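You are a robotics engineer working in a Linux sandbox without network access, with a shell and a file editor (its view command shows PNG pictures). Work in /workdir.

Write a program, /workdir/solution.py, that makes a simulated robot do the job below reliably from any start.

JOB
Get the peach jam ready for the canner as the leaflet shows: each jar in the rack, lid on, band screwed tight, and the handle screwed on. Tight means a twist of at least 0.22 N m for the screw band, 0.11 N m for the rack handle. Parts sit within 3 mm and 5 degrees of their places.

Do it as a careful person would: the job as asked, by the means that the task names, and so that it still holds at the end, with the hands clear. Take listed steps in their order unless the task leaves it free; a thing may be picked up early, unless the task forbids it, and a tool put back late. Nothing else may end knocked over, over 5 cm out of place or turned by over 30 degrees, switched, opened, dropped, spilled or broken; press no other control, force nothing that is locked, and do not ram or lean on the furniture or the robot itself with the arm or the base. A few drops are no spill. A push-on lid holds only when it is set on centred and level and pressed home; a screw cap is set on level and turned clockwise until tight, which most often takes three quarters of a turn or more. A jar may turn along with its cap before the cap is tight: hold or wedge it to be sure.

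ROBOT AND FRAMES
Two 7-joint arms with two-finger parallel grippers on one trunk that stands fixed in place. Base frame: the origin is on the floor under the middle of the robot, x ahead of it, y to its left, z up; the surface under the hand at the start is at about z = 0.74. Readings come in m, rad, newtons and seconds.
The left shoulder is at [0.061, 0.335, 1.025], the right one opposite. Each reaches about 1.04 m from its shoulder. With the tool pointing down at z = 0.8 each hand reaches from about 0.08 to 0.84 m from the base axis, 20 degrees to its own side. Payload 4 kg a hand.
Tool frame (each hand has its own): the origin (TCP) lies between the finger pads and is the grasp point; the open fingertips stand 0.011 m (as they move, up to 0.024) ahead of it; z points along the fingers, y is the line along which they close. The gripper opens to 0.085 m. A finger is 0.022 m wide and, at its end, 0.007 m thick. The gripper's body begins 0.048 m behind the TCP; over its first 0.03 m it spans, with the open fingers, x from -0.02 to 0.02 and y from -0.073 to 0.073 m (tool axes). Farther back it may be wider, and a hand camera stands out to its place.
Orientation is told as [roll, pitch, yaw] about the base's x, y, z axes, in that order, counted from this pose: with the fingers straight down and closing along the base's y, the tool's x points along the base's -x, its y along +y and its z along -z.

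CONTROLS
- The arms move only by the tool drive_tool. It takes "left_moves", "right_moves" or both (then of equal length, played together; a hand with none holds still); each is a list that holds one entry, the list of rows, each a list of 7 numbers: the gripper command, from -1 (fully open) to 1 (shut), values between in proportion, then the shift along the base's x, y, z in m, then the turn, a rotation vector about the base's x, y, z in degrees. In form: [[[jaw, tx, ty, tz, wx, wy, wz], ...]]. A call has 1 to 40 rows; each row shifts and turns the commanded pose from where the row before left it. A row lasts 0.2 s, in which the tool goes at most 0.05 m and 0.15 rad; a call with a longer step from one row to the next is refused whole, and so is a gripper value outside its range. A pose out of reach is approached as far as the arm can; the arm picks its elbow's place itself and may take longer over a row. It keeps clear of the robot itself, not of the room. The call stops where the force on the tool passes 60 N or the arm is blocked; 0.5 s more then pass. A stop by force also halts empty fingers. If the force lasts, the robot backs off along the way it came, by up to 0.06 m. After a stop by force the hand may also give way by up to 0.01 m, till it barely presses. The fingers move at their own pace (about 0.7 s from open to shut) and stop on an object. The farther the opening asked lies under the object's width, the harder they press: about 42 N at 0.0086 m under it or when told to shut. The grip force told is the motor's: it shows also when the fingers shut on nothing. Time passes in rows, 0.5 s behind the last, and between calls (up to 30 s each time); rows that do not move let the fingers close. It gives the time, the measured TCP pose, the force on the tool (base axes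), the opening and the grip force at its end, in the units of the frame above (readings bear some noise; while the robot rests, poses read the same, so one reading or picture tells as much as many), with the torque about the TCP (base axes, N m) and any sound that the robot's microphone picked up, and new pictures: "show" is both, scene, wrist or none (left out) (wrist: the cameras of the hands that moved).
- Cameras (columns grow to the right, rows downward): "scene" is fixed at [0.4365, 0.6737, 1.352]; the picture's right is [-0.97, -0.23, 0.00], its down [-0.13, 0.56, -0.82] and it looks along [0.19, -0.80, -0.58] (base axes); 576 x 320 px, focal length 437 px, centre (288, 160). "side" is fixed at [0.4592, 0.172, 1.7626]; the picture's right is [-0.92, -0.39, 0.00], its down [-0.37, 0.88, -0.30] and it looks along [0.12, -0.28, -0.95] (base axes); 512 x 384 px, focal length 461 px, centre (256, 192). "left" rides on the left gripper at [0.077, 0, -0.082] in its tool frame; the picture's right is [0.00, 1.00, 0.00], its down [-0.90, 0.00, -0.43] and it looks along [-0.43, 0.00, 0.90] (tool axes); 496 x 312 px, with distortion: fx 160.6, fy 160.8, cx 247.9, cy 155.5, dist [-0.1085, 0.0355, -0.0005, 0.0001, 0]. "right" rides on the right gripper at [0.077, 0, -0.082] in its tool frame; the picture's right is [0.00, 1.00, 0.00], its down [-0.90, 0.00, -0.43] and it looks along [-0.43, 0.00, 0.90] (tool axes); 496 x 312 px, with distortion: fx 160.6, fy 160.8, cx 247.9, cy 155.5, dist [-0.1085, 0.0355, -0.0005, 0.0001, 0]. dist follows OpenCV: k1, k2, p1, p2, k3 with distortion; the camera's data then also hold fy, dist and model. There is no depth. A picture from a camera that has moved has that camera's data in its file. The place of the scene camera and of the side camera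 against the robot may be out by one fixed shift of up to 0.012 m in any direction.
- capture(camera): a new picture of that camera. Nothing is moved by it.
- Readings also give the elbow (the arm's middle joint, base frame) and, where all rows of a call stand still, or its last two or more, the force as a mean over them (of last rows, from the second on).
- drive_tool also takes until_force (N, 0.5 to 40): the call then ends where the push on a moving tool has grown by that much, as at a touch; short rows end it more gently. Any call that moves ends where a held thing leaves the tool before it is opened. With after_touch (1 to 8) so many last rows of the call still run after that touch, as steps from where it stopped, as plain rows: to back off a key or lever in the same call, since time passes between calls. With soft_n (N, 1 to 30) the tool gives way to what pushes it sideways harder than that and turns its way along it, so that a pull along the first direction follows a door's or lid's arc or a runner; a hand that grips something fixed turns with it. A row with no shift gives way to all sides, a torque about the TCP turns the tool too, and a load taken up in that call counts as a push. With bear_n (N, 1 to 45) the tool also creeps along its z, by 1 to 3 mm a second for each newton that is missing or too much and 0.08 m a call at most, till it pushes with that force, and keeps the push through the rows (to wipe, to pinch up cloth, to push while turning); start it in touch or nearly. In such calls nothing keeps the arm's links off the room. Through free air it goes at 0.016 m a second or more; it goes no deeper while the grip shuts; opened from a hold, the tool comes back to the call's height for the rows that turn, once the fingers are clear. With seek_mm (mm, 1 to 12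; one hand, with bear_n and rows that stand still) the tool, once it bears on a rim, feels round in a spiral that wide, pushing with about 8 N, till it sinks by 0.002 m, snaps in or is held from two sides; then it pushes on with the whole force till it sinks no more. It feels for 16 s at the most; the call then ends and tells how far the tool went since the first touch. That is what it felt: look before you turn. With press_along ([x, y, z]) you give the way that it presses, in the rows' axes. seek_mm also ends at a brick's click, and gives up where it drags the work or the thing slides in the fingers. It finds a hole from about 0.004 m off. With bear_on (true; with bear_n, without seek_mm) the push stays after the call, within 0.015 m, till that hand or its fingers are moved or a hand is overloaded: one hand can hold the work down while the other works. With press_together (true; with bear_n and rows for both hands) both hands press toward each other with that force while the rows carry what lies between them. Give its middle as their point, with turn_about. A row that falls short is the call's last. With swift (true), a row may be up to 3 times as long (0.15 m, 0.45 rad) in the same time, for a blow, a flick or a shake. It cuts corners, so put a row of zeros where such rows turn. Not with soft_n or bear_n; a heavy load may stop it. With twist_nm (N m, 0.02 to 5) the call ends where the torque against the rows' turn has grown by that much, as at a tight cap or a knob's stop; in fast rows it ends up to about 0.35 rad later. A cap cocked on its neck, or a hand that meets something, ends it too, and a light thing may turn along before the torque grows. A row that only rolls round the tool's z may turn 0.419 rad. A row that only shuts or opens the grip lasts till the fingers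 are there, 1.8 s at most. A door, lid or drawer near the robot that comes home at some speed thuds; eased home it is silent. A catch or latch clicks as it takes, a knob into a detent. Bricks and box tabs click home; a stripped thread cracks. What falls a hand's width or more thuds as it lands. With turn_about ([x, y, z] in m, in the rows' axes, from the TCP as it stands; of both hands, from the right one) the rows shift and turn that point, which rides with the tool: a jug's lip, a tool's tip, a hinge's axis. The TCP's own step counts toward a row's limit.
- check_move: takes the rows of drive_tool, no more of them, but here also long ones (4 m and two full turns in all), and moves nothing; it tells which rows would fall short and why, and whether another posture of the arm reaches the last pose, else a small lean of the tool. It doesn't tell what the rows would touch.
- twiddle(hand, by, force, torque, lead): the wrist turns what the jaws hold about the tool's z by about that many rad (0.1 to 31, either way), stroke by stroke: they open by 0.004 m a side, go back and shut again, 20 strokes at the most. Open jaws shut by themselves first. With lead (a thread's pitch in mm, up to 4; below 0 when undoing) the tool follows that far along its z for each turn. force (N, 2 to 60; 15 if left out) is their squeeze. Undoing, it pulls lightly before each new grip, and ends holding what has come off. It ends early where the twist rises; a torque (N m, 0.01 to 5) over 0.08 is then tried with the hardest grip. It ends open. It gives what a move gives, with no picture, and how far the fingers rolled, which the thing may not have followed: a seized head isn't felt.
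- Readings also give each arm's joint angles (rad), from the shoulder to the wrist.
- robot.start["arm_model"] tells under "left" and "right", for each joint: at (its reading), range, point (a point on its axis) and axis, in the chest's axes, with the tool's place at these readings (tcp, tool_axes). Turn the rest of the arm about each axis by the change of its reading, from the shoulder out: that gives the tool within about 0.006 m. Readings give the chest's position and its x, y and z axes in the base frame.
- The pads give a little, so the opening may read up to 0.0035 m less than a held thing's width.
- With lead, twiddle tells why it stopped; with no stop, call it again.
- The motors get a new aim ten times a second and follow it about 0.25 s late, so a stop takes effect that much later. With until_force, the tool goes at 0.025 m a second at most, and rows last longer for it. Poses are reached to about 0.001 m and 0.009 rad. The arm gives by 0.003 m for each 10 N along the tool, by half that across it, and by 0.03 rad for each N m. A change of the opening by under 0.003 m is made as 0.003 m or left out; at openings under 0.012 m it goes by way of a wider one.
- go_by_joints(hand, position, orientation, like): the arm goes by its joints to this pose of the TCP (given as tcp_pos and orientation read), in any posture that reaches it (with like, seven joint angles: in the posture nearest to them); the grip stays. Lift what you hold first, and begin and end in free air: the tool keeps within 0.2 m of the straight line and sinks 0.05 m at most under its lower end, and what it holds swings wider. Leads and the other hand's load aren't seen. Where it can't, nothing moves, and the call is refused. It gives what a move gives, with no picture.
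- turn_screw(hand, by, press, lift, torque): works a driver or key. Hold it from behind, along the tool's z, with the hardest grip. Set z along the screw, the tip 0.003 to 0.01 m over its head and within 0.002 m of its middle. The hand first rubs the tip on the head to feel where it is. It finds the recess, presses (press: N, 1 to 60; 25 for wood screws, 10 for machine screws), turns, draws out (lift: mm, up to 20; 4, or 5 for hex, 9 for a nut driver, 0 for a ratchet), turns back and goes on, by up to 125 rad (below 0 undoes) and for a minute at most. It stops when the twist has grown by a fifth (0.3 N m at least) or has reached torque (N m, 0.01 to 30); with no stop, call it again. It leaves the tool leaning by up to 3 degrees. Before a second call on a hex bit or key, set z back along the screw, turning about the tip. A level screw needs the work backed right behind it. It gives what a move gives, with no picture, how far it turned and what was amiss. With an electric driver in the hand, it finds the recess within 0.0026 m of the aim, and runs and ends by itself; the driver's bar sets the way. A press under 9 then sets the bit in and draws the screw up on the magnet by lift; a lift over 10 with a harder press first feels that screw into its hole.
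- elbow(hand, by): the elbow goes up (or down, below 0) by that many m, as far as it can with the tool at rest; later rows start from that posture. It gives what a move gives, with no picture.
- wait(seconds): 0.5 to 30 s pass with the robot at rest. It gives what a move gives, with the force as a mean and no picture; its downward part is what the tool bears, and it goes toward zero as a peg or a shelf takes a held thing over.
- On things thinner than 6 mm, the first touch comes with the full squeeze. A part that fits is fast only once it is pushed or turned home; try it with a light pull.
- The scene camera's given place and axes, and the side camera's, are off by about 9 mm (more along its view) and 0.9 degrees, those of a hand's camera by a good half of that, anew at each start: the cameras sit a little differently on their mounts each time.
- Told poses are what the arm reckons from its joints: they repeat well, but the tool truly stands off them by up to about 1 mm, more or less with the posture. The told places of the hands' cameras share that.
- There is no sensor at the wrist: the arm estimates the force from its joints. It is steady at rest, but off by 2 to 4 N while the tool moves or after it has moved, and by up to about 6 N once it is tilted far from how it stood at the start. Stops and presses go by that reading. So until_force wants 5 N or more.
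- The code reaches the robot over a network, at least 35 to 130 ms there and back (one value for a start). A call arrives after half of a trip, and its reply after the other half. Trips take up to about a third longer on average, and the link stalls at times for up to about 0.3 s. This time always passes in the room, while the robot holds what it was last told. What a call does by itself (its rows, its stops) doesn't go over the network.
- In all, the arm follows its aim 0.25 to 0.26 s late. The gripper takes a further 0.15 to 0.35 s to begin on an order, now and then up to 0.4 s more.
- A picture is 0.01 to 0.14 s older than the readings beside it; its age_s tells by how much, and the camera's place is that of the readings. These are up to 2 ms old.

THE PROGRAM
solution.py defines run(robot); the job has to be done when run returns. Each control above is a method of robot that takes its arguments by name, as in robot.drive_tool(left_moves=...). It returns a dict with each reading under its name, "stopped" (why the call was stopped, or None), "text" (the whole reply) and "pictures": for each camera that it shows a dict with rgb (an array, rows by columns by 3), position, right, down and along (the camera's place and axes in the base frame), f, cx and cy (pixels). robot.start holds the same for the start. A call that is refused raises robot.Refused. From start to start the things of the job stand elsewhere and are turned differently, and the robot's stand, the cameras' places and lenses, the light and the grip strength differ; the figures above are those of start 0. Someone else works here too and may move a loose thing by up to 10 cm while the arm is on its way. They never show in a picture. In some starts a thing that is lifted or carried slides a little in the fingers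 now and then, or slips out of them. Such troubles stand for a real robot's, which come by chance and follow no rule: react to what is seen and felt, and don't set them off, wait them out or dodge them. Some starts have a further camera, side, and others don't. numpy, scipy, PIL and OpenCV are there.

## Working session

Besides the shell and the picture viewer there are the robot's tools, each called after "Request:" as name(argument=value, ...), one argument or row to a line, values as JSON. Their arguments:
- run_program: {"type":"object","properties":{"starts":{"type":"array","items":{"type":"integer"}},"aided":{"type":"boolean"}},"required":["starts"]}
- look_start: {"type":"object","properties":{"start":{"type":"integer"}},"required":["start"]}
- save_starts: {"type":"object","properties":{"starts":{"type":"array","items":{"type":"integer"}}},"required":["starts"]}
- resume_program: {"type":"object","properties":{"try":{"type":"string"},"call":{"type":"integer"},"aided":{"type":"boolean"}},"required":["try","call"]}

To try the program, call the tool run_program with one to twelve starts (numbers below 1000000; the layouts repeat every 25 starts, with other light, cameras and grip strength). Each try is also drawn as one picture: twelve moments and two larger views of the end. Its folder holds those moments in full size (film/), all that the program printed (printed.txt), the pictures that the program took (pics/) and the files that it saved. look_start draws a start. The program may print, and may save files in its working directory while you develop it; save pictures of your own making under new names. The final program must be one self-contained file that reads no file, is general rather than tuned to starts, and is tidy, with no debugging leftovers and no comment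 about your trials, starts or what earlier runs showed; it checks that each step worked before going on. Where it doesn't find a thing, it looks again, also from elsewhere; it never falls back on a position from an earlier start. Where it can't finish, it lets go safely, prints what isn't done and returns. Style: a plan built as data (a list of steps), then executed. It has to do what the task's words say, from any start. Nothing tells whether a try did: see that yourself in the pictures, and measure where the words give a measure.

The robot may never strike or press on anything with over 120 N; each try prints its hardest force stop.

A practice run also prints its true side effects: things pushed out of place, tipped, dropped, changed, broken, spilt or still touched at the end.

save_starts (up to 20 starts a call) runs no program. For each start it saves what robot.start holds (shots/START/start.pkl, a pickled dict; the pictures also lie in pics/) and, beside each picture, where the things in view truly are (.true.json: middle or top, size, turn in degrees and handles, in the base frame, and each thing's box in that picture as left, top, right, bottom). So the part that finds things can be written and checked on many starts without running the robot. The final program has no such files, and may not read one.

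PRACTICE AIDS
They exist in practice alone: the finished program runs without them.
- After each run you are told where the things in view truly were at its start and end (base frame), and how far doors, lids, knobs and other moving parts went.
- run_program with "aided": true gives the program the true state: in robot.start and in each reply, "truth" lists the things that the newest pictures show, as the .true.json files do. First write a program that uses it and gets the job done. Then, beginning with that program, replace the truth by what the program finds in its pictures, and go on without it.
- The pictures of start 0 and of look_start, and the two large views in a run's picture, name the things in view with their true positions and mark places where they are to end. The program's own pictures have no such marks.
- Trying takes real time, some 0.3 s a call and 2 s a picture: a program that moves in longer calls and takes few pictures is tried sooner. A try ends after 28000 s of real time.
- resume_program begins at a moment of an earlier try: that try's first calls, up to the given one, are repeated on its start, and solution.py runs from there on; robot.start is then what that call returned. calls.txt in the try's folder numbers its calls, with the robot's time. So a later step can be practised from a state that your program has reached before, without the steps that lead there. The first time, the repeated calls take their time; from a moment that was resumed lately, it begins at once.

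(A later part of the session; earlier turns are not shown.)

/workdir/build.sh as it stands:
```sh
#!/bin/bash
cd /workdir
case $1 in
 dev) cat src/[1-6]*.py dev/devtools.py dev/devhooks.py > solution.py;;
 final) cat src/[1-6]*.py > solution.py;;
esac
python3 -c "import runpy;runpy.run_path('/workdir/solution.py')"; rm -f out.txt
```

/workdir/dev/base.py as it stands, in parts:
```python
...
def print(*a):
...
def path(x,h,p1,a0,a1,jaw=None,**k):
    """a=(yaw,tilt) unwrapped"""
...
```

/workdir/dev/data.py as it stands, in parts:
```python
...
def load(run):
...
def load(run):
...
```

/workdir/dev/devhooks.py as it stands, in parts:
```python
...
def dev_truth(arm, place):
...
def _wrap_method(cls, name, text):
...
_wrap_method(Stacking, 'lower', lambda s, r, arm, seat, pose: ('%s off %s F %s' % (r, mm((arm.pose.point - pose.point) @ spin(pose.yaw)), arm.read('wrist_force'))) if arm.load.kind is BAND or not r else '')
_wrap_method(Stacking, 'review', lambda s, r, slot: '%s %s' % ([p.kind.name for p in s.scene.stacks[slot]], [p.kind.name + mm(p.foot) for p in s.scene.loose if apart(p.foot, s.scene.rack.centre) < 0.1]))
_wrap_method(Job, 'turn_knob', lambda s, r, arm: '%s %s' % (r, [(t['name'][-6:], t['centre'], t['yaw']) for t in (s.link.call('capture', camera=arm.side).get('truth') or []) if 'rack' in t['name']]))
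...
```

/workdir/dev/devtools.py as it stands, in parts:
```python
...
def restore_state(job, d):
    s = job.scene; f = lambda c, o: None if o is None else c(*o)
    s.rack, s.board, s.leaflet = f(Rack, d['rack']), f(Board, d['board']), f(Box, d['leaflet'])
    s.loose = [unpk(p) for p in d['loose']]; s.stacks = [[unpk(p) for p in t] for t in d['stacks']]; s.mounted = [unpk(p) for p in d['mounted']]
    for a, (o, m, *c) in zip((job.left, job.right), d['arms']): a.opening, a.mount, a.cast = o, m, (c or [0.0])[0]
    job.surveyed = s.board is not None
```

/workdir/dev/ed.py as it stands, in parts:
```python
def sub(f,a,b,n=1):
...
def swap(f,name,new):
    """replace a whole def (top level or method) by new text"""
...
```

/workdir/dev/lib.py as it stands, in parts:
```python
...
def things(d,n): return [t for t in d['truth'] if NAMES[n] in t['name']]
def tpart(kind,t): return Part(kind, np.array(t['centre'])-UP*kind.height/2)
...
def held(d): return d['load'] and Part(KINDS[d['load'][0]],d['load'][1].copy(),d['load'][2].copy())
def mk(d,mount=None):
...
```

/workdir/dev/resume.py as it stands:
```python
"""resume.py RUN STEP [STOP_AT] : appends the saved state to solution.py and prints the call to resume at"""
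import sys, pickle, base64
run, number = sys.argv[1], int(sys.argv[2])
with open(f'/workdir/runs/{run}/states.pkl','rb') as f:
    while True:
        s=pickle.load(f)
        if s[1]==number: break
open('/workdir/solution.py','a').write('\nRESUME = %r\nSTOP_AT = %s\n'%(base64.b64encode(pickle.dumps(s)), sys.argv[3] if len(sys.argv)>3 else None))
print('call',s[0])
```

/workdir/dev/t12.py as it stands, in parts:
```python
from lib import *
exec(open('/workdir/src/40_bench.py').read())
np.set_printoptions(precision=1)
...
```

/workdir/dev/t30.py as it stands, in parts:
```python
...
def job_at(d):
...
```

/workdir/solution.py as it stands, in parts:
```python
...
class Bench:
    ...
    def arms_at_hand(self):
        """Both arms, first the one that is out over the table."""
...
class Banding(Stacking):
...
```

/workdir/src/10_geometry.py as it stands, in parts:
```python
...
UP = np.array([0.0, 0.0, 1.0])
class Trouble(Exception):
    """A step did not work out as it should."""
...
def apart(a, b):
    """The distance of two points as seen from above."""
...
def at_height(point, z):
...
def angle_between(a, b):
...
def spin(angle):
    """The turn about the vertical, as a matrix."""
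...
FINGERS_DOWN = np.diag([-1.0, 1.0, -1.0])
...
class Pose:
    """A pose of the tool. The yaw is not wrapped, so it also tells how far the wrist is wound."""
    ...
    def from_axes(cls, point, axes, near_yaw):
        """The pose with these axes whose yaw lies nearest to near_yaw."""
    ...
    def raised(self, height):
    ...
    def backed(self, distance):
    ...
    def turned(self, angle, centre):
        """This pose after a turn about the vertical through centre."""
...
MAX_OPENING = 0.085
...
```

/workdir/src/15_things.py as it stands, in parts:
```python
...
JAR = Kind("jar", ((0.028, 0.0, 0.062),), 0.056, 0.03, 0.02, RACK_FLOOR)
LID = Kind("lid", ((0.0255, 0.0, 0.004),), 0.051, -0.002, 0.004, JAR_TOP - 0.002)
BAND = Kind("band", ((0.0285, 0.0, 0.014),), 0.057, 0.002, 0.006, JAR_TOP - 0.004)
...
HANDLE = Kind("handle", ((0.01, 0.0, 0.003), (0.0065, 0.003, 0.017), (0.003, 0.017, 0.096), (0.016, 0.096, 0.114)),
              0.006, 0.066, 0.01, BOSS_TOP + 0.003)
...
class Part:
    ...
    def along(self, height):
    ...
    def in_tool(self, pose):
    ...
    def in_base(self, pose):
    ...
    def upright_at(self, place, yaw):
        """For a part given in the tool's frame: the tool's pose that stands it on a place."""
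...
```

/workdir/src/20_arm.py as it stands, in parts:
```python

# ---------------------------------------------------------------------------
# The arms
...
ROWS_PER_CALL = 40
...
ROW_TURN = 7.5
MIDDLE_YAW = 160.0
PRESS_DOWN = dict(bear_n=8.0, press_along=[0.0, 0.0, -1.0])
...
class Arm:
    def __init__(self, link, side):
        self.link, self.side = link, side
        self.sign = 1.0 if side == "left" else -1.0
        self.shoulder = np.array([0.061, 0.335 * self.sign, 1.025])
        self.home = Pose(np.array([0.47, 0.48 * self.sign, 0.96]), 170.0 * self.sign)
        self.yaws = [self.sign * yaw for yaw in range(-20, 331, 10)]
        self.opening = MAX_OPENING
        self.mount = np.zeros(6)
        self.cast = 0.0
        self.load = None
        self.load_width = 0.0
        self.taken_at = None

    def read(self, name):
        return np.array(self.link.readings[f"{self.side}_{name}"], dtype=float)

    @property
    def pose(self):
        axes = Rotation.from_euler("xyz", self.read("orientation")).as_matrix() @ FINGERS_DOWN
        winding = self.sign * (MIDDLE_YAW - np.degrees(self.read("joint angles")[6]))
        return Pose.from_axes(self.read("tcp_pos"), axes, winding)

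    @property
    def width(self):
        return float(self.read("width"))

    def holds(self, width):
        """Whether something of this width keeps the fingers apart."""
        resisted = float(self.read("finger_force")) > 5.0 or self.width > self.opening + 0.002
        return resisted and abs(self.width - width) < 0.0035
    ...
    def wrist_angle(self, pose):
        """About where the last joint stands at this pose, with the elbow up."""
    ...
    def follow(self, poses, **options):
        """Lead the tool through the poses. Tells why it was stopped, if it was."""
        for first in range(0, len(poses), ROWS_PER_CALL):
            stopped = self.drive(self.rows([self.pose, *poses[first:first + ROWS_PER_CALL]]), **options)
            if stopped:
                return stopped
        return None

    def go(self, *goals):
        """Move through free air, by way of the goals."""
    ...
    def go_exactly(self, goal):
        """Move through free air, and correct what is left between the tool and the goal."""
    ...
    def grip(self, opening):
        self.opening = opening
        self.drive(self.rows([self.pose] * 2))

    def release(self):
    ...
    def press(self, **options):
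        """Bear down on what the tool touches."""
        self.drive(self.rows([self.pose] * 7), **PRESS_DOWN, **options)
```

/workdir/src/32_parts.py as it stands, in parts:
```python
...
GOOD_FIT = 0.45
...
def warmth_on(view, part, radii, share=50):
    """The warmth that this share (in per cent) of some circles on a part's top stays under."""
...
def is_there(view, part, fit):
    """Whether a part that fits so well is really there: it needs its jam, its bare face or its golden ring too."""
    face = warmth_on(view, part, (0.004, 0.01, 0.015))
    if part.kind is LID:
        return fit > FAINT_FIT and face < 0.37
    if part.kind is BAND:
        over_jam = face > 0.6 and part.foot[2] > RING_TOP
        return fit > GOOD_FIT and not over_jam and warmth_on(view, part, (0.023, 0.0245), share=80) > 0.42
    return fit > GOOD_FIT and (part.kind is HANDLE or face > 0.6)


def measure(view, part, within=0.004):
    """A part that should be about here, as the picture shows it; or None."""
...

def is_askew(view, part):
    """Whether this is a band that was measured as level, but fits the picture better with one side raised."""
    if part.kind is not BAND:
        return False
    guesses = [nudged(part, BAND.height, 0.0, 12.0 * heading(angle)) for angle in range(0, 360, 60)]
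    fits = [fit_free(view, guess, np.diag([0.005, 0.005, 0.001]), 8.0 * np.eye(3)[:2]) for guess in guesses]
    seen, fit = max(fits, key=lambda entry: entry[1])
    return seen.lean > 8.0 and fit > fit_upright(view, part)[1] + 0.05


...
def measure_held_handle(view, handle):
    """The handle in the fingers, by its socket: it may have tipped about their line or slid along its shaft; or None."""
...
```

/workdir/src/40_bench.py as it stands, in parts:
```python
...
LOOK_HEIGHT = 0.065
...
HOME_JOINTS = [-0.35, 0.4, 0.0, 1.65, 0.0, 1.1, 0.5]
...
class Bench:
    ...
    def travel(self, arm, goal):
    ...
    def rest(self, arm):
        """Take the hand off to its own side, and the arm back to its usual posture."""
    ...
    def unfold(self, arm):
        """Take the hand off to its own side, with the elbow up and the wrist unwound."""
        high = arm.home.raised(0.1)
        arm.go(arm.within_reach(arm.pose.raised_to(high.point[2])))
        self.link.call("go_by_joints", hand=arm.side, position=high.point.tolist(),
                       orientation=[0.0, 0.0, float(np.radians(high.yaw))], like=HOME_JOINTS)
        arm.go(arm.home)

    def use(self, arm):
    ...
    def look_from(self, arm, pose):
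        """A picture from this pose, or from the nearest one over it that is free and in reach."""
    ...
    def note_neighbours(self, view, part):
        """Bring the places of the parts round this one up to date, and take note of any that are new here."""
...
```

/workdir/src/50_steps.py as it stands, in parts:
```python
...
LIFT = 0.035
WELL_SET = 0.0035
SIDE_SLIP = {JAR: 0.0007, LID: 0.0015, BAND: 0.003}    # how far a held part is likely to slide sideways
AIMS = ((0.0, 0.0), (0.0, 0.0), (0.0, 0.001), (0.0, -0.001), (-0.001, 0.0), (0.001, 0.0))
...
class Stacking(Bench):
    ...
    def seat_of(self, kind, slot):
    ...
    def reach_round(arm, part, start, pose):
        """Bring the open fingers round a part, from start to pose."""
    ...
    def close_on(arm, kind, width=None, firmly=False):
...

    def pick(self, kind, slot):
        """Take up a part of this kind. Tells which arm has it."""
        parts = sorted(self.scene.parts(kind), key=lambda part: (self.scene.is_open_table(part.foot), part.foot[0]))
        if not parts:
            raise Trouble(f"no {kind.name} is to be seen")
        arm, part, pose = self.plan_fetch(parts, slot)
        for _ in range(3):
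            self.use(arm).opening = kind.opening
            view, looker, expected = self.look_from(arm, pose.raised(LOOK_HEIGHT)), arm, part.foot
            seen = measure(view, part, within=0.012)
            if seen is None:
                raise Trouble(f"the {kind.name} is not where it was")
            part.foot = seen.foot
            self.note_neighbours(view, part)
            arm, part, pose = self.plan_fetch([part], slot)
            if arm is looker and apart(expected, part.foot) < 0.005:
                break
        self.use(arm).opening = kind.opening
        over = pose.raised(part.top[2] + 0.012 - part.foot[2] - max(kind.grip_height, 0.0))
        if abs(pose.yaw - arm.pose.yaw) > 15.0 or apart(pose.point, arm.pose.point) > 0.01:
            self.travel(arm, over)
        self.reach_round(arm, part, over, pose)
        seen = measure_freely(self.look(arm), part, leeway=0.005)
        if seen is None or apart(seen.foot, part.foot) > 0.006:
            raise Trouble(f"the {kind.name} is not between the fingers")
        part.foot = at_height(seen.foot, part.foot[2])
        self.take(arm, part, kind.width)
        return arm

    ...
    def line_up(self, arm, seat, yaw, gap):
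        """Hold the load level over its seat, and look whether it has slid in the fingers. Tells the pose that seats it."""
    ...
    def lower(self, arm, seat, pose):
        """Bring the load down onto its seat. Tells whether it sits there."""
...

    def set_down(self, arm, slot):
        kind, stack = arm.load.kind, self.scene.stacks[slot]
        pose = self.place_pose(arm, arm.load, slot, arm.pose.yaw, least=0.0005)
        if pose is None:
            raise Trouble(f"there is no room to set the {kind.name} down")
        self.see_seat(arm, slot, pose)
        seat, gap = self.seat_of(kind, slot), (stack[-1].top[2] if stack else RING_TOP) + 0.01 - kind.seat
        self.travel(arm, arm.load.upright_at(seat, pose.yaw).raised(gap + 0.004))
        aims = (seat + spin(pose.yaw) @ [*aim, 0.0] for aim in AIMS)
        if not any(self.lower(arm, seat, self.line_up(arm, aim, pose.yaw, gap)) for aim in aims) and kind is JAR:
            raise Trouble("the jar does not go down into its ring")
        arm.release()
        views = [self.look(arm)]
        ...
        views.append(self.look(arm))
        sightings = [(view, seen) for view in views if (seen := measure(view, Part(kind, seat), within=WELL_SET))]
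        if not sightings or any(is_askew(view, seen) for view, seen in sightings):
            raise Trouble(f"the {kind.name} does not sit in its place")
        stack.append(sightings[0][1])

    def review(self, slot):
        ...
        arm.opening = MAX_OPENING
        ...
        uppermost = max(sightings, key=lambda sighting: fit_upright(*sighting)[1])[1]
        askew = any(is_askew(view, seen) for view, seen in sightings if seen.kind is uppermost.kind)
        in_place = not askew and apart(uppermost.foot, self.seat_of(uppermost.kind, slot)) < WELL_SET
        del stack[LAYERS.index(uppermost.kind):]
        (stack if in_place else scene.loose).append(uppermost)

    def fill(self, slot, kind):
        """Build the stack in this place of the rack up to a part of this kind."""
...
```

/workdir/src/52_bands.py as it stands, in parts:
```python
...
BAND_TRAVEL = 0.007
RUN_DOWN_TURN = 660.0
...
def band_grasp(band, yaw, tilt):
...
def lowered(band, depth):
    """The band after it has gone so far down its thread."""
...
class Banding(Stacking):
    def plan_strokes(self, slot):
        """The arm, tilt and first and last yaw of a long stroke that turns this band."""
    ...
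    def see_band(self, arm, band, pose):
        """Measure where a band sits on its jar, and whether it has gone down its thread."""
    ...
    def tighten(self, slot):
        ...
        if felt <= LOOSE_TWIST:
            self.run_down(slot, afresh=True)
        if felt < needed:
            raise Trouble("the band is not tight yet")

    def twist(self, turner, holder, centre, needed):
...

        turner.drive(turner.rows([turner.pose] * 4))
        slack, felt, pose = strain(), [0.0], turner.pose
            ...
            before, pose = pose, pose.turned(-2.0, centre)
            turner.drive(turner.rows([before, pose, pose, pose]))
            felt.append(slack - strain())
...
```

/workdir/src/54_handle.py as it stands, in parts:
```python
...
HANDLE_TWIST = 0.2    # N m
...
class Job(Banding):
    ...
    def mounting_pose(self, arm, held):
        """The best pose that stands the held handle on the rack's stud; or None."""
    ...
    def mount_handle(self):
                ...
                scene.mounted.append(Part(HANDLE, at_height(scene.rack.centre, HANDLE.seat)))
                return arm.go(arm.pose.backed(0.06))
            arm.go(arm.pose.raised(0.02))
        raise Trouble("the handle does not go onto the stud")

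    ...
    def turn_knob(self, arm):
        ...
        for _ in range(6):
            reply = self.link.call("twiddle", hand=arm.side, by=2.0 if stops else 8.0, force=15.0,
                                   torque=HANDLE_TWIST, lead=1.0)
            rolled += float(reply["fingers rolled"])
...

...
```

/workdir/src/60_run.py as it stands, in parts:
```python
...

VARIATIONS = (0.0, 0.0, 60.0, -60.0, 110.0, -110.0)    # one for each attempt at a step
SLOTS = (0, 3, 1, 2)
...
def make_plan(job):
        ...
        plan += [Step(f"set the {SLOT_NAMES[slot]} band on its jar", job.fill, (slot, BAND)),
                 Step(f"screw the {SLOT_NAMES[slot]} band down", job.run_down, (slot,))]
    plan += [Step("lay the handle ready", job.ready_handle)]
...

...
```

```bash
cd /workdir/dev; cat > t31.py <<'E'
from t30 import *
for run in ['029_start5','029_start12']:
    for d in [d for d in load(run) if d['tag'].startswith('see_held_handle')]:
        j=job_at(d); arm=j.right if d['side']=='right' else j.left; h=held(d)
        v=mk(d,d['mount']); s=measure_held_handle(v,h.in_base(v.pose)); h=s.in_tool(v.pose) if s else h
        out=[]
        for yaw in arm.yaws:
            p=h.upright_at(at_height(j.scene.rack.centre,HANDLE.seat),yaw)
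            P=(p,p.backed(0.06),p.raised(0.09))
            if abs(yaw+160)>60: out.append('%d:%.0f/%.0f/%.0f'%(yaw,1e3*min(map(arm.overreach,P)),max(abs(arm.wrist_angle(q)) for q in P),max(map(arm.wrist_bend,P))))
        print(run,d['i'],round(p.tilt,1),j.scene.rack.centre,' '.join(out), j.mounting_pose(arm,h).angles)
E
python3 t31.py
```

```text
029_start5 124 52.8 [ 0.6043 -0.0149  0.749 ] 20:0/162/38 10:0/146/39 0:0/131/42 -10:0/118/48 -20:0/106/55 -30:0/95/65 -40:0/85/75 -50:0/76/87 -60:0/67/101 -70:4/59/119 -80:41/51/125 -90:74/43/130 -230:0/60/118 -240:0/68/99 -250:0/77/85 -260:0/86/74 -270:0/96/64 -280:0/107/54 -290:0/119/47 -300:0/133/42 -310:0/148/39 -320:0/164/38 -330:0/181/39 [-30.      52.8299   0.    ]
029_start5 133 53.0 [ 0.6044 -0.015   0.749 ] 20:0/162/39 10:0/146/39 0:0/131/42 -10:0/118/48 -20:0/106/55 -30:0/95/65 -40:0/85/75 -50:0/76/87 -60:0/67/101 -70:4/59/119 -80:42/51/125 -90:75/43/130 -230:0/59/118 -240:0/68/99 -250:0/77/85 -260:0/86/74 -270:0/96/64 -280:0/107/55 -290:0/119/47 -300:0/133/42 -310:0/148/39 -320:0/164/39 -330:0/181/39 [-30.      53.0434   0.    ]
029_start5 134 52.1 [ 0.6044 -0.015   0.749 ] 20:0/162/37 10:0/146/38 0:0/131/41 -10:0/118/47 -20:0/106/55 -30:0/95/64 -40:0/85/74 -50:0/76/86 -60:0/67/100 -70:3/59/118 -80:40/51/125 -90:73/43/130 -230:0/60/118 -240:0/68/98 -250:0/77/85 -260:0/86/73 -270:0/96/63 -280:0/107/54 -290:0/120/46 -300:0/133/41 -310:0/148/38 -320:0/164/37 -330:0/181/37 [-30.      52.1427   0.    ]
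029_start12 120 53.6 [ 0.6347 -0.0158  0.749 ] 20:0/165/37 10:0/149/38 0:0/134/41 -10:0/121/47 -20:0/108/55 -30:0/97/64 -40:0/87/75 -50:0/78/88 -60:0/69/104 -70:24/60/118 -80:62/52/124 -90:97/44/129 -230:31/59/119 -240:0/67/110 -250:0/76/90 -260:0/85/77 -270:0/95/66 -280:0/106/56 -290:0/118/48 -300:0/131/42 -310:0/146/38 -320:0/162/37 -330:0/178/37 [-30.      53.6296  -0.    ]
029_start12 121 56.1 [ 0.6347 -0.0158  0.749 ] 20:0/165/43 10:0/148/43 0:0/133/45 -10:0/120/49 -20:0/108/56 -30:0/97/66 -40:0/86/76 -50:0/77/89 -60:0/68/106 -70:28/60/118 -80:67/52/124 -90:102/44/130 -230:36/58/119 -240:0/67/113 -250:0/75/92 -260:0/85/79 -270:0/95/68 -280:0/105/58 -290:0/117/50 -300:0/131/45 -310:0/145/43 -320:0/161/43 -330:0/178/44 [-30.      56.1246  -0.    ]
```

```bash
cd /workdir; grep -n "rows(\|\.drive(" src/*.py dev/devhooks.py | cut -c1-170; python3 - <<'E'
import sys; sys.path.insert(0,'dev')
from ed import *
A='src/20_arm.py'
swap(A,'pose','''
    @property
    def pose(self):
        axes = Rotation.from_euler("xyz", self.read("orientation")).as_matrix() @ FINGERS_DOWN
        return Pose.from_axes(self.read("tcp_pos"), axes, self.winding)
''')
sub(A,'        self.opening = MAX_OPENING\n        self.mount','        self.winding = self.home.yaw\n        self.opening = MAX_OPENING\n        self.mount')
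swap(A,'rows','''
    def call(self, control, about_yaw, **arguments):
        """Use a control that leaves the tool within half a turn of this yaw."""
        reply = self.link.call(control, **arguments)
        self.winding = about_yaw
        self.winding = self.pose.yaw
        return reply
''')
swap(A,'drive','''
    def drive(self, poses, **options):
        """Play the rows that lead from each of the poses to the next. Tells why they were stopped, if they were."""
        jaw = float(np.clip(1.0 - 2.0 * self.opening / MAX_OPENING, -1.0, 1.0))
        rows = [[jaw, *(b.point - a.point).tolist(),
                 *Rotation.from_matrix(b.axes @ a.axes.T).as_rotvec(degrees=True).tolist()]
                for a, b in zip(poses, poses[1:])]
        yaws = [pose.yaw for pose in poses]
        options[f"{self.side}_moves"] = [rows]
        return self.call("drive_tool", (min(yaws) + max(yaws)) / 2, **options)["stopped"]
''')
sub(A,'self.drive(self.rows([self.pose, *poses[first:first + ROWS_PER_CALL]]), **options)','self.drive([self.pose, *poses[first:first + ROWS_PER_CALL]], **options)')
sub(A,'self.drive(self.rows([self.pose] * 2))','self.drive([self.pose] * 2)')
sub(A,'self.drive(self.rows([self.pose] * 7), **PRESS_DOWN, **options)','self.drive([self.pose] * 7, **PRESS_DOWN, **options)')
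sub('src/40_bench.py','''        self.link.call("go_by_joints", hand=arm.side, position=high.point.tolist(),
                       orientation=[0.0, 0.0, float(np.radians(high.yaw))], like=HOME_JOINTS)''','''        arm.call("go_by_joints", high.yaw, hand=arm.side, position=high.point.tolist(),
                 orientation=[0.0, 0.0, float(np.radians(high.yaw))], like=HOME_JOINTS)''')
B='src/52_bands.py'
sub(B,'turner.drive(turner.rows([turner.pose] * 4))','turner.drive([turner.pose] * 4)')
sub(B,'turner.drive(turner.rows([before, pose, pose, pose]))','turner.drive([before, pose, pose, pose])')
sub('src/54_handle.py','''self.link.call("twiddle", hand=arm.side, by=2.0 if stops else 8.0, force=15.0,
                                   torque=HANDLE_TWIST, lead=1.0)''','''arm.call("twiddle", arm.pose.yaw, hand=arm.side, by=2.0 if stops else 8.0, force=15.0,
                             torque=HANDLE_TWIST, lead=1.0)''')
sub('src/54_handle.py','''                return arm.go(arm.pose.backed(0.06))
''','''                arm.go(arm.pose.backed(0.06))
                return self.rest(arm)
''')
# bands
swap(B,'run_down','''
    def reach_band(self, arm, band, yaw, tilt, look_yaw):
        """Measure a band on its jar and bring the open fingers round it."""
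        self.use(arm).opening = BAND.opening
        self.see_band(arm, band, band_grasp(band, look_yaw, tilt))
        pose = band_grasp(band, yaw, tilt)
        self.travel(arm, pose.raised(0.025))
        self.reach_round(arm, band, pose.raised(0.02), pose)

    def run_down(self, slot):
        """Turn the band down its thread, pressing on it so that the jar stays still."""
        self.fill(slot, BAND)
        band = self.scene.stacks[slot][-1]
        arm, tilt, first, last = self.plan_strokes(slot)
        self.reach_band(arm, band, first, tilt, (first + last) / 2)
        strokes = int(np.ceil(RUN_DOWN_TURN / (first - last)))
        turns = np.linspace(0.0, -RUN_DOWN_TURN / strokes, int(RUN_DOWN_TURN / strokes / ROW_TURN) + 2).tolist()
        for stroke in range(1, strokes + 1):
            sweep = [band_grasp(band, first + turn, tilt) for turn in turns]
            if stroke > 1:
                arm.go(*reversed(sweep))
                arm.go_exactly(sweep[0])
            self.close_on(arm, BAND)
            stopped = arm.drive(sweep[:1] * 4 + sweep, **PRESS_DOWN)
            arm.grip(BAND.opening)
            if stopped:
                raise Trouble(f"turning the band was stopped: {stopped}")
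            depth = min(1.2 * stroke / strokes, 1.0) * BAND_TRAVEL
            band.foot = lowered(band, max(depth, BAND.seat - band.foot[2])).foot
        arm.go(arm.pose.raised(0.03))
        self.see_band(arm, band, band_grasp(band, first + turns[-1], tilt))
        if band.foot[2] > BAND.seat - BAND_TRAVEL / 2:
            self.reseat(slot)
            raise Trouble("the band has not gone down its thread")
        self.slot_in_work = None

    def reseat(self, slot):
        """Lift a band that seems to have missed its thread, and set it on anew.

        It is lifted so little that the jar stays in its ring, should it come along.
        """
        _, lid, band = self.scene.stacks[slot]
        arm, tilt, first, last = self.plan_strokes(slot)
        yaw = (first + last) / 2
        self.reach_band(arm, band, yaw, tilt, yaw)
        self.take_hold(arm, band, BAND.width)
        depth = BAND.seat - band.foot[2]
        band.foot = at_height((band if depth > BAND_TRAVEL / 2 else lid).foot, BAND.seat)
        self.seat_load(arm, band.foot, yaw, 0.016 - depth)
        arm.release()
        arm.go(arm.pose.raised(0.03))
''')
sub(B,'''            self.run_down(slot, afresh=True)
''','''            self.reseat(slot)
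            self.run_down(slot)
''')
S='src/50_steps.py'
swap(S,'take','''
    def take_hold(self, arm, part, width):
        """Shut the fingers on a part, which centres it between them."""
        self.close_on(arm, part.kind, width)
        arm.taken_at, arm.load, arm.load_width = arm.pose, part.in_tool(arm.pose), width
        if width == part.kind.width:
            arm.load.foot[1] = arm.load.axis[1] = 0.0

    def take(self, arm, part, width):
        self.take_hold(arm, part, width)
        self.scene.loose.remove(part)
        arm.go(arm.pose.raised(LIFT))
''')
sub(S,'''        aims = (seat + spin(pose.yaw) @ [*aim, 0.0] for aim in AIMS)
        if not any(self.lower(arm, seat, self.line_up(arm, aim, pose.yaw, gap)) for aim in aims) and kind is JAR:
''','''        if not self.seat_load(arm, seat, pose.yaw, gap) and kind is JAR:
''')
sub(S,'''    def set_down(self, arm, slot):
''','''    def seat_load(self, arm, seat, yaw, gap):
        """Lower the load from a gap over its seat, aiming a little differently each time, till it sits."""
        aims = (seat + spin(yaw) @ [*aim, 0.0] for aim in AIMS)
        return any(self.lower(arm, seat, self.line_up(arm, aim, yaw, gap)) for aim in aims)

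    def set_down(self, arm, slot):
''')
sub(S,'''        sightings = [(view, seen) for view in views if (seen := measure(view, Part(kind, seat), within=WELL_SET))]
        if not sightings or any(is_askew(view, seen) for view, seen in sightings):
            raise Trouble(f"the {kind.name} does not sit in its place")
        stack.append(sightings[0][1])
''','''        seen = next(filter(None, (measure(view, Part(kind, seat), within=WELL_SET[kind]) for view in views)), None)
        if seen is None:
            raise Trouble(f"the {kind.name} does not sit in its place")
        stack.append(seen)
''')
sub(S,'''        askew = any(is_askew(view, seen) for view, seen in sightings if seen.kind is uppermost.kind)
        in_place = not askew and apart(uppermost.foot, self.seat_of(uppermost.kind, slot)) < WELL_SET
''','''        in_place = apart(uppermost.foot, self.seat_of(uppermost.kind, slot)) < WELL_SET[uppermost.kind]
''')
sub(S,'WELL_SET = 0.0035\n','WELL_SET = {JAR: 0.0045, LID: 0.0035, BAND: 0.007}\n')
sub(S,'''            self.use(arm).opening = kind.opening
            view, looker, expected = self.look_from(arm, pose.raised(LOOK_HEIGHT)), arm, part.foot
            seen = measure(view, part, within=0.012)
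            if seen is None:
                raise Trouble(f"the {kind.name} is not where it was")
            part.foot = seen.foot
            self.note_neighbours(view, part)
''','''            looker, expected = arm, part.foot
            self.see_part(arm, part, pose.raised(LOOK_HEIGHT))
''')
sub(S,'''    def pick(self, kind, slot):
''','''    def see_part(self, arm, part, pose):
        """Measure a loose part from this pose over it, or else from another side."""
        self.use(arm).opening = part.kind.opening
        for turn in (0.0, np.copysign(50.0, arm.sign * MIDDLE_YAW - pose.yaw)):
            view = self.look_from(arm, pose.turned(float(turn), part.foot))
            seen = measure(view, part, within=0.012)
            if seen:
                part.foot = seen.foot
                return self.note_neighbours(view, part)
        raise Trouble(f"the {part.kind.name} is not where it was")

    def pick(self, kind, slot):
''')
s=open('src/32_parts.py').read(); i=s.index('def is_askew'); j=s.index('# ------',i); open('src/32_parts.py','w').write(s[:i]+s[j:])
sub('src/32_parts.py','''    return fit > GOOD_FIT and (part.kind is HANDLE or face > 0.6)
''','''    return fit > GOOD_FIT and (part.kind is HANDLE or warmth_on(view, part, (0.01, 0.014, 0.018), share=80) > 0.6)
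''')
sub('src/60_run.py','(0.0, 0.0, 60.0, -60.0, 110.0, -110.0)','(0.0, 0.0, 60.0, -60.0, 110.0, -110.0, 30.0, -30.0)')
E
grep -n "rows(" src/*.py; cd dev; cat > t32.py <<'E'
from lib import *
import collections
# warmth of the face for jar hypotheses on true jars, covered jars and empty rings
R=collections.defaultdict(list)
for run in ['029_start1','029_start5','029_start11','029_start16','027_start12','027_start17']:
    for d in load(run):
        if not any(t in d['tag'] for t in ('pick','set_down','review','see_seat')): continue
        v=mk(d,d['mount']); L=things(d,'lid')
        for t in things(d,'jar'):
            p=tpart(JAR,t)
            if np.linalg.norm(p.top-v.place)>0.25 or t['tilt']>3 or angle_between(v.place-p.top,UP)>50: continue
            cov=any(apart(l['centre'],p.foot)<0.01 for l in L)
            a,b=warmth_on(v,p,(0.004,0.01,0.015)),warmth_on(v,p,(0.01,0.014,0.018),80)
            if np.isfinite(a): R[cov].append((a,b,run,d['i']))
for k,x in R.items():
    a=np.array([y[:2] for y in x]); print(k,len(x),np.percentile(a,[0,1,5,50,95,99,100],axis=0).T.round(2))
print([(round(a,2),round(b,2),r,i) for a,b,r,i in R[False] if a<0.6]); print([(round(a,2),round(b,2),r,i) for a,b,r,i in R[True] if b>0.6][:40])
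E
python3 t32.py
```

```text
src/20_arm.py:126:    def rows(self, poses):
src/20_arm.py:140:            stopped = self.drive(self.rows([self.pose, *poses[first:first + ROWS_PER_CALL]]), **options)
src/20_arm.py:167:        self.drive(self.rows([self.pose] * 2))
src/20_arm.py:185:        self.drive(self.rows([self.pose] * 7), **PRESS_DOWN, **options)
src/52_bands.py:76:            stopped = arm.drive(arm.rows([start] * 4 + [start.turned(turn, band.foot) for turn in turns]), **PRESS_DOWN)
src/52_bands.py:152:        turner.drive(turner.rows([turner.pose] * 4))
src/52_bands.py:157:            turner.drive(turner.rows([before, pose, pose, pose]))
False 465 [[0.1  0.23 0.95 1.43 1.73 1.78 1.82]
 [0.16 0.31 1.1  1.49 1.81 1.86 1.94]]
True 583 [[-0.02 -0.    0.04  0.14  0.37  0.89  1.  ]
 [ 0.01  0.05  0.09  0.19  0.84  1.17  1.35]]
[(0.29, 1.1, '029_start1', 46), (0.19, 0.56, '029_start1', 61), (0.43, 0.57, '029_start1', 61), (0.29, 0.32, '029_start1', 75), (0.45, 0.75, '029_start1', 79), (0.29, 0.31, '029_start1', 82), (0.23, 0.34, '029_start5', 55), (0.23, 0.32, '029_start5', 62), (0.46, 0.66, '029_start11', 20), (0.1, 0.16, '029_start11', 44), (0.16, 0.39, '029_start16', 44), (0.23, 1.0, '029_start16', 51), (0.36, 0.84, '027_start12', 29), (0.24, 0.3, '027_start12', 41), (0.24, 0.26, '027_start12', 46), (0.23, 0.26, '027_start17', 48), (0.24, 0.26, '027_start17', 53)]
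[(0.3, 1.1, '029_start1', 83), (0.74, 1.05, '029_start1', 110), (0.67, 1.22, '029_start1', 111), (0.51, 1.13, '029_start1', 112), (0.78, 1.17, '029_start1', 113), (0.38, 0.95, '029_start1', 114), (0.38, 0.99, '029_start1', 115), (0.91, 1.23, '029_start1', 122), (0.33, 0.92, '029_start1', 123), (0.31, 0.92, '029_start1', 124), (0.2, 0.8, '029_start1', 130), (0.98, 1.25, '029_start1', 131), (0.21, 0.77, '029_start1', 131), (0.35, 1.1, '029_start1', 132), (0.35, 1.08, '029_start1', 133), (0.32, 0.68, '029_start1', 134), (0.19, 0.6, '029_start1', 134), (0.33, 0.83, '029_start1', 134), (0.56, 1.15, '029_start1', 140), (0.38, 0.62, '029_start1', 141), (0.37, 0.71, '029_start1', 142), (0.92, 1.02, '029_start5', 85), (0.89, 1.01, '029_start5', 86), (0.25, 0.81, '029_start5', 87), (0.21, 0.81, '029_start5', 88), (0.24, 0.79, '029_start5', 94), (0.8, 1.0, '029_start5', 95), (0.24, 0.6, '029_start5', 96), (0.25, 0.62, '029_start5', 97), (0.18, 0.72, '029_start5', 98), (0.13, 0.66, '029_start5', 101), (0.17, 0.85, '029_start5', 104), (0.12, 0.68, '029_start5', 104), (1.0, 1.19, '029_start5', 112), (0.78, 1.17, '029_start5', 113), (0.38, 0.79, '029_start5', 114), (0.38, 0.79, '029_start5', 115), (0.28, 0.8, '029_start5', 116), (0.33, 0.82, '029_start5', 116), (0.82, 0.97, '029_start11', 72)]
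```

```bash
cd /workdir; python3 - <<'E'
import sys; sys.path.insert(0,'dev')
from ed import *
sub('src/32_parts.py','''warmth_on(view, part, (0.01, 0.014, 0.018), share=80) > 0.6)
''','''face > 0.6)
''')
sub('dev/devhooks.py',"_wrap_method(Stacking, 'review'","_wrap_method(Banding, 'reseat', lambda s, r, slot: dev_truth(s.arms_at_hand()[0], s.scene.stacks[slot][-1].foot))\n_wrap_method(Stacking, 'review'")
sub('dev/devtools.py',"    job.surveyed = s.board is not None","    job.surveyed = s.board is not None\n    for a in (job.left, job.right): a.winding = a.sign * (MIDDLE_YAW - np.degrees(a.read('joint angles')[6]))")
E
./build.sh dev; python3 -m pyflakes solution.py 2>/dev/null | head; python3 dev/resume.py 027_start5 22 26; cat >> solution.py <<'E'
_rd = Banding.run_down
def _rd2(self, slot):
    Banding.run_down = _rd
    self.reseat(slot); _rd(self, slot)
Banding.run_down = _rd2
E
```

```text
call 434
```

Request:
resume_program(
  try="027_start5",
  call=434,
  aided=true,
)

```text
start 5: the program ran to its end; ended at 890 s after 107 calls; force stops 0; side effects: none; picture: runs/030_start5/film.png
truly, at the start (base frame, m): small canning rack middle [0.599, -0.017, 0.757], turned -91.0 degrees; little peach jam jar middle [0.591, 0.249, 0.775], turned -88.0 degrees; flat canning lid middle [0.487, -0.222, 0.763], turned -90.0 degrees; little peach jam jar middle [0.594, 0.159, 0.775], turned -88.0 degrees; flat canning lid middle [0.487, -0.3, 0.763], turned -90.0 degrees; little peach jam jar middle [0.5, 0.246, 0.775], turned -88.0 degrees; flat canning lid middle [0.565, -0.222, 0.763], turned -90.0 degrees; little peach jam jar middle [0.503, 0.155, 0.775], turned -88.0 degrees; flat canning lid middle [0.565, -0.3, 0.763], turned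 -90.0 degrees; screw band middle [0.448, -0.475, 0.747], turned 1.0 degrees; screw band middle [0.565, -0.378, 0.755], turned -90.0 degrees; screw band middle [0.643, -0.222, 0.755], turned -90.0 degrees; screw band middle [0.643, -0.3, 0.755], turned -90.0 degrees; rack handle middle [0.71, -0.364, 0.757], turned 18.0 degrees; lid drying board middle [0.565, -0.3, 0.753], turned -90.0 degrees; blue enamel jar tray middle [0.547, 0.202, 0.745], turned -88.0 degrees
truly, at the end (base frame, m): small canning rack middle [0.605, -0.014, 0.757], turned -91.0 degrees; little peach jam jar middle [0.565, 0.029, 0.78], turned 159.0 degrees; flat canning lid middle [0.646, -0.056, 0.811], turned 157.0 degrees; little peach jam jar middle [0.562, -0.054, 0.78], turned 138.0 degrees; flat canning lid middle [0.648, 0.028, 0.811], turned 157.0 degrees; little peach jam jar middle [0.648, 0.028, 0.78], turned 158.0 degrees; flat canning lid middle [0.565, 0.029, 0.811], turned 152.0 degrees; little peach jam jar middle [0.646, -0.056, 0.78], turned 129.0 degrees; flat canning lid middle [0.562, -0.055, 0.811], turned 148.0 degrees; screw band middle [0.648, 0.028, 0.807], turned 69.0 degrees; screw band middle [0.646, -0.056, 0.807], turned -27.0 degrees; screw band middle [0.562, -0.054, 0.807], turned -40.0 degrees; screw band middle [0.565, 0.029, 0.807], turned 2.0 degrees; rack handle middle [0.573, -0.357, 0.761], turned -63.0 degrees; water bottle middle [0.55, 0.66, 0.906], turned 90.0 degrees; lid drying board middle [0.565, -0.3, 0.753], turned -90.0 degrees
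The jars are ready for the canner.
```

```bash
cd /workdir; cut -c1-170 runs/030_start5/out.txt | grep -v exact; ./build.sh dev; python3 dev/resume.py 027_start5 25 26
```

```text
== 22 screw the near right band down call 434 t 689.0 cpu 1
     plan_strokes right (0.0, -60.0, -280.0)
     measure see_band #0 band 0.57 shift [-0.7 -0.2 0.0] err [-0.2 -0.2 1.0] lean 0/14
     measure see_band #0 band 0.54 shift [1.3 -0.1 0.0] err [1.8 -0.2 -6.0] lean 0/14
     see_band z 0.821
     measure_freely line_up #1 band 0.67 shift [1.3 -0.2 0.0] err [0.6 -0.1 -0.2] lean 0/2
     feel lower short [-0.7] right [-170.   -0.   -0.] F [ 0.4  2.8 -0.2] w 0.056
     measure_freely lower #2 band 0.80 shift [-0.1 0.1 -1.6] err [1.0 -0.7 -1.6] lean 2/0
     lower True off [-0.4 -0.2 -1.3] F [-2.7  1.7  8.3]
     reseat band [0.561, -0.055, 0.813] tilt 0 jar [0.561, -0.055, 0.78] -98.0 rel 7.0 rack -92.0
     plan_strokes right (0.0, -60.0, -280.0)
     measure see_band #3 band 0.82 shift [0.7 0.6 0.0] err [1.6 -0.2 1.0] lean 0/0
     measure see_band #3 band 0.58 shift [-4.6 -0.9 0.0] err [-3.8 -1.7 -6.0] lean 0/0
     see_band z 0.821
     measure see_band #4 band 0.43 shift [-0.9 -4.7 0.0] err [-0.3 -5.9 7.0] lean 0/0
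     measure see_band #4 band 0.78 shift [-0.6 -0.2 0.0] err [0.0 -1.4 -0.0] lean 0/0
     see_band z 0.814
== 23 lay the handle ready call 483 t 775.7 cpu 4
     locate_handle see_handle #5 handle  shift [-1.8 2.0 -0.1] err [-0.8 -0.8 -0.3] lean 91/91
     take right [652.9 -376.3 757.9] [-162.    1.  -10.] w 0.0068
     feel lay_handle_down short [-0.0] right [-340.   -3.    0.] F [1.3 3.7 2.6] w 0.0068
     locate_handle see_handle #6 handle  shift [-0.7 1.6 -0.1] err [1.1 -0.8 0.2] lean 87/87
== 24 tighten the far right band call 497 t 808.7 cpu 6
     plan_tightening right [-246.   44.    0.] [302.  30.   0.]
     twist 0.54 [0.1  0.57 0.74 0.69] [-0.06  0.19  0.35  0.43] fN 33.8 128.0 rel 204.0 rack -91.0
== 25 tighten the near right band call 520 t 850.8 cpu 7
     plan_tightening right [-264.   44.    0.] [284.  30.   0.]
     twist 0.48 [0.07 0.34 0.55 0.53] [0.02 0.27 0.44 0.42] fN 33.0 138.0 rel 181.0 rack -91.0
call 541
```

Request:
resume_program(
  try="027_start5",
  call=541,
  aided=true,
)

```text
start 5: the program ran to its end; ended at 1097 s after 118 calls; force stops 0; side effects: none; picture: runs/031_start5/film.png
truly, at the start (base frame, m): small canning rack middle [0.599, -0.017, 0.757], turned -91.0 degrees; little peach jam jar middle [0.591, 0.249, 0.775], turned -88.0 degrees; flat canning lid middle [0.487, -0.222, 0.763], turned -90.0 degrees; little peach jam jar middle [0.594, 0.159, 0.775], turned -88.0 degrees; flat canning lid middle [0.487, -0.3, 0.763], turned -90.0 degrees; little peach jam jar middle [0.5, 0.246, 0.775], turned -88.0 degrees; flat canning lid middle [0.565, -0.222, 0.763], turned -90.0 degrees; little peach jam jar middle [0.503, 0.155, 0.775], turned -88.0 degrees; flat canning lid middle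 [0.565, -0.3, 0.763], turned -90.0 degrees; screw band middle [0.448, -0.475, 0.747], turned 1.0 degrees; screw band middle [0.565, -0.378, 0.755], turned -90.0 degrees; screw band middle [0.643, -0.222, 0.755], turned -90.0 degrees; screw band middle [0.643, -0.3, 0.755], turned -90.0 degrees; rack handle middle [0.71, -0.364, 0.757], turned 18.0 degrees; lid drying board middle [0.565, -0.3, 0.753], turned -90.0 degrees; blue enamel jar tray middle [0.547, 0.202, 0.745], turned -88.0 degrees
truly, at the end (base frame, m): small canning rack middle [0.608, -0.012, 0.757], turned -91.0 degrees; little peach jam jar middle [0.567, 0.031, 0.78], turned 159.0 degrees; flat canning lid middle [0.65, -0.054, 0.811], turned 156.0 degrees; little peach jam jar middle [0.566, -0.053, 0.78], turned 115.0 degrees; flat canning lid middle [0.651, 0.03, 0.811], turned 157.0 degrees; little peach jam jar middle [0.651, 0.031, 0.78], turned 158.0 degrees; flat canning lid middle [0.568, 0.031, 0.811], turned 152.0 degrees; little peach jam jar middle [0.649, -0.054, 0.78], turned 128.0 degrees; flat canning lid middle [0.566, -0.054, 0.811], turned -140.0 degrees; screw band middle [0.651, 0.031, 0.807], turned 70.0 degrees; screw band middle [0.649, -0.054, 0.807], turned -28.0 degrees; screw band middle [0.566, -0.053, 0.807], turned 8.0 degrees; screw band middle [0.567, 0.031, 0.807], turned 3.0 degrees; rack handle middle [0.577, -0.358, 0.761], turned -64.0 degrees; water bottle middle [0.55, 0.66, 0.906], turned 90.0 degrees; lid drying board middle [0.565, -0.3, 0.753], turned -90.0 degrees
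Trouble in 'tighten the near right band': the band is not tight yet.
The jars are ready for the canner.
```

```bash
cd /workdir; cut -c1-190 runs/031_start5/out.txt | grep -v exact
```

```text
== 25 tighten the near right band call 541 t 885.3 cpu 1
     plan_tightening right [-264.   44.    0.] [284.  30.   0.]
     twist 0.06 [0.05 0.09 0.12 0.07 0.06 0.1  0.07 0.09 0.08] [0.   0.   0.   0.07 0.   0.   0.   0.   0.  ] fN 33.6 -130.0 rel 82.0 rack -91.0
     plan_strokes right (0.0, -60.0, -280.0)
     measure see_band #0 band 0.56 shift [5.9 0.7 0.0] err [5.6 1.4 7.0] lean 0/0
     measure see_band #0 band 0.76 shift [0.8 -0.3 0.0] err [0.5 0.4 -0.0] lean 0/0
     see_band z 0.814
     feel reach_round short [-1.3] right [-170.    0.    0.] F [ 3.6  2.5 -0.6] w 0.0712
     measure_freely line_up #1 band 0.76 shift [-0.5 -0.8 0.0] err [-0.6 -1.2 -1.8] lean 0/0
     feel lower short [-2.0] right [-170.   -0.   -0.] F [0.9 0.9 2.1] w 0.0568
     measure_freely lower #2 band 0.77 shift [0.3 -0.3 -1.6] err [-0.1 -0.8 -0.6] lean 1/0
     lower True off [0.1 0.4 -2.0] F [-0.3  0.5  6.4]
     reseat band [0.563, -0.054, 0.813] tilt 0 jar [0.563, -0.054, 0.78] -129.0 rel 81.0 rack -91.0
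     plan_strokes right (0.0, -60.0, -280.0)
     measure see_band #3 band 0.79 shift [1.5 0.5 0.0] err [1.1 -0.1 1.0] lean 0/0
     measure see_band #3 band 0.68 shift [-3.7 -1.1 0.0] err [-4.2 -1.7 -6.0] lean 0/0
     see_band z 0.821
     measure see_band #4 band 0.61 shift [-0.6 -4.8 0.0] err [-0.6 -4.9 7.0] lean 0/0
     measure see_band #4 band 0.68 shift [-0.2 -0.3 0.0] err [-0.1 -0.4 -0.0] lean 0/0
     see_band z 0.814
TROUBLE call 615 the band is not tight yet [('tighten', 1832)]
     right t 1019.1 [ 0.565  -0.0536  0.8517] [-280.1   -0.1    0.1] F [ 1.2  2.5 -0.6] T [-0.35  0.47  0.09] w 0.0712 0.0 j [ 0.7  0.8  0.3  1.3 -0.2  1.1 -2.1]
     rack #5 shift [2.1 0.5] 0.4 err [-1.5 0.6]
     survey board [ 0.5646 -0.3     0.753 ] leaflet True missing [0, 0, 0, 0] h[631.9 -340.0]
     plan_tightening right [-264.   44.    0.] [284.  30.   0.]
     twist 0.46 [0.07 0.22 0.3  0.53 0.41] [0.09 0.26 0.34 0.44 0.51] fN 33.7 114.0 rel 253.0 rack -91.0
```

```bash
cd /workdir; ./build.sh dev; cp -r src src_bak32
```

```text
(no output)
```

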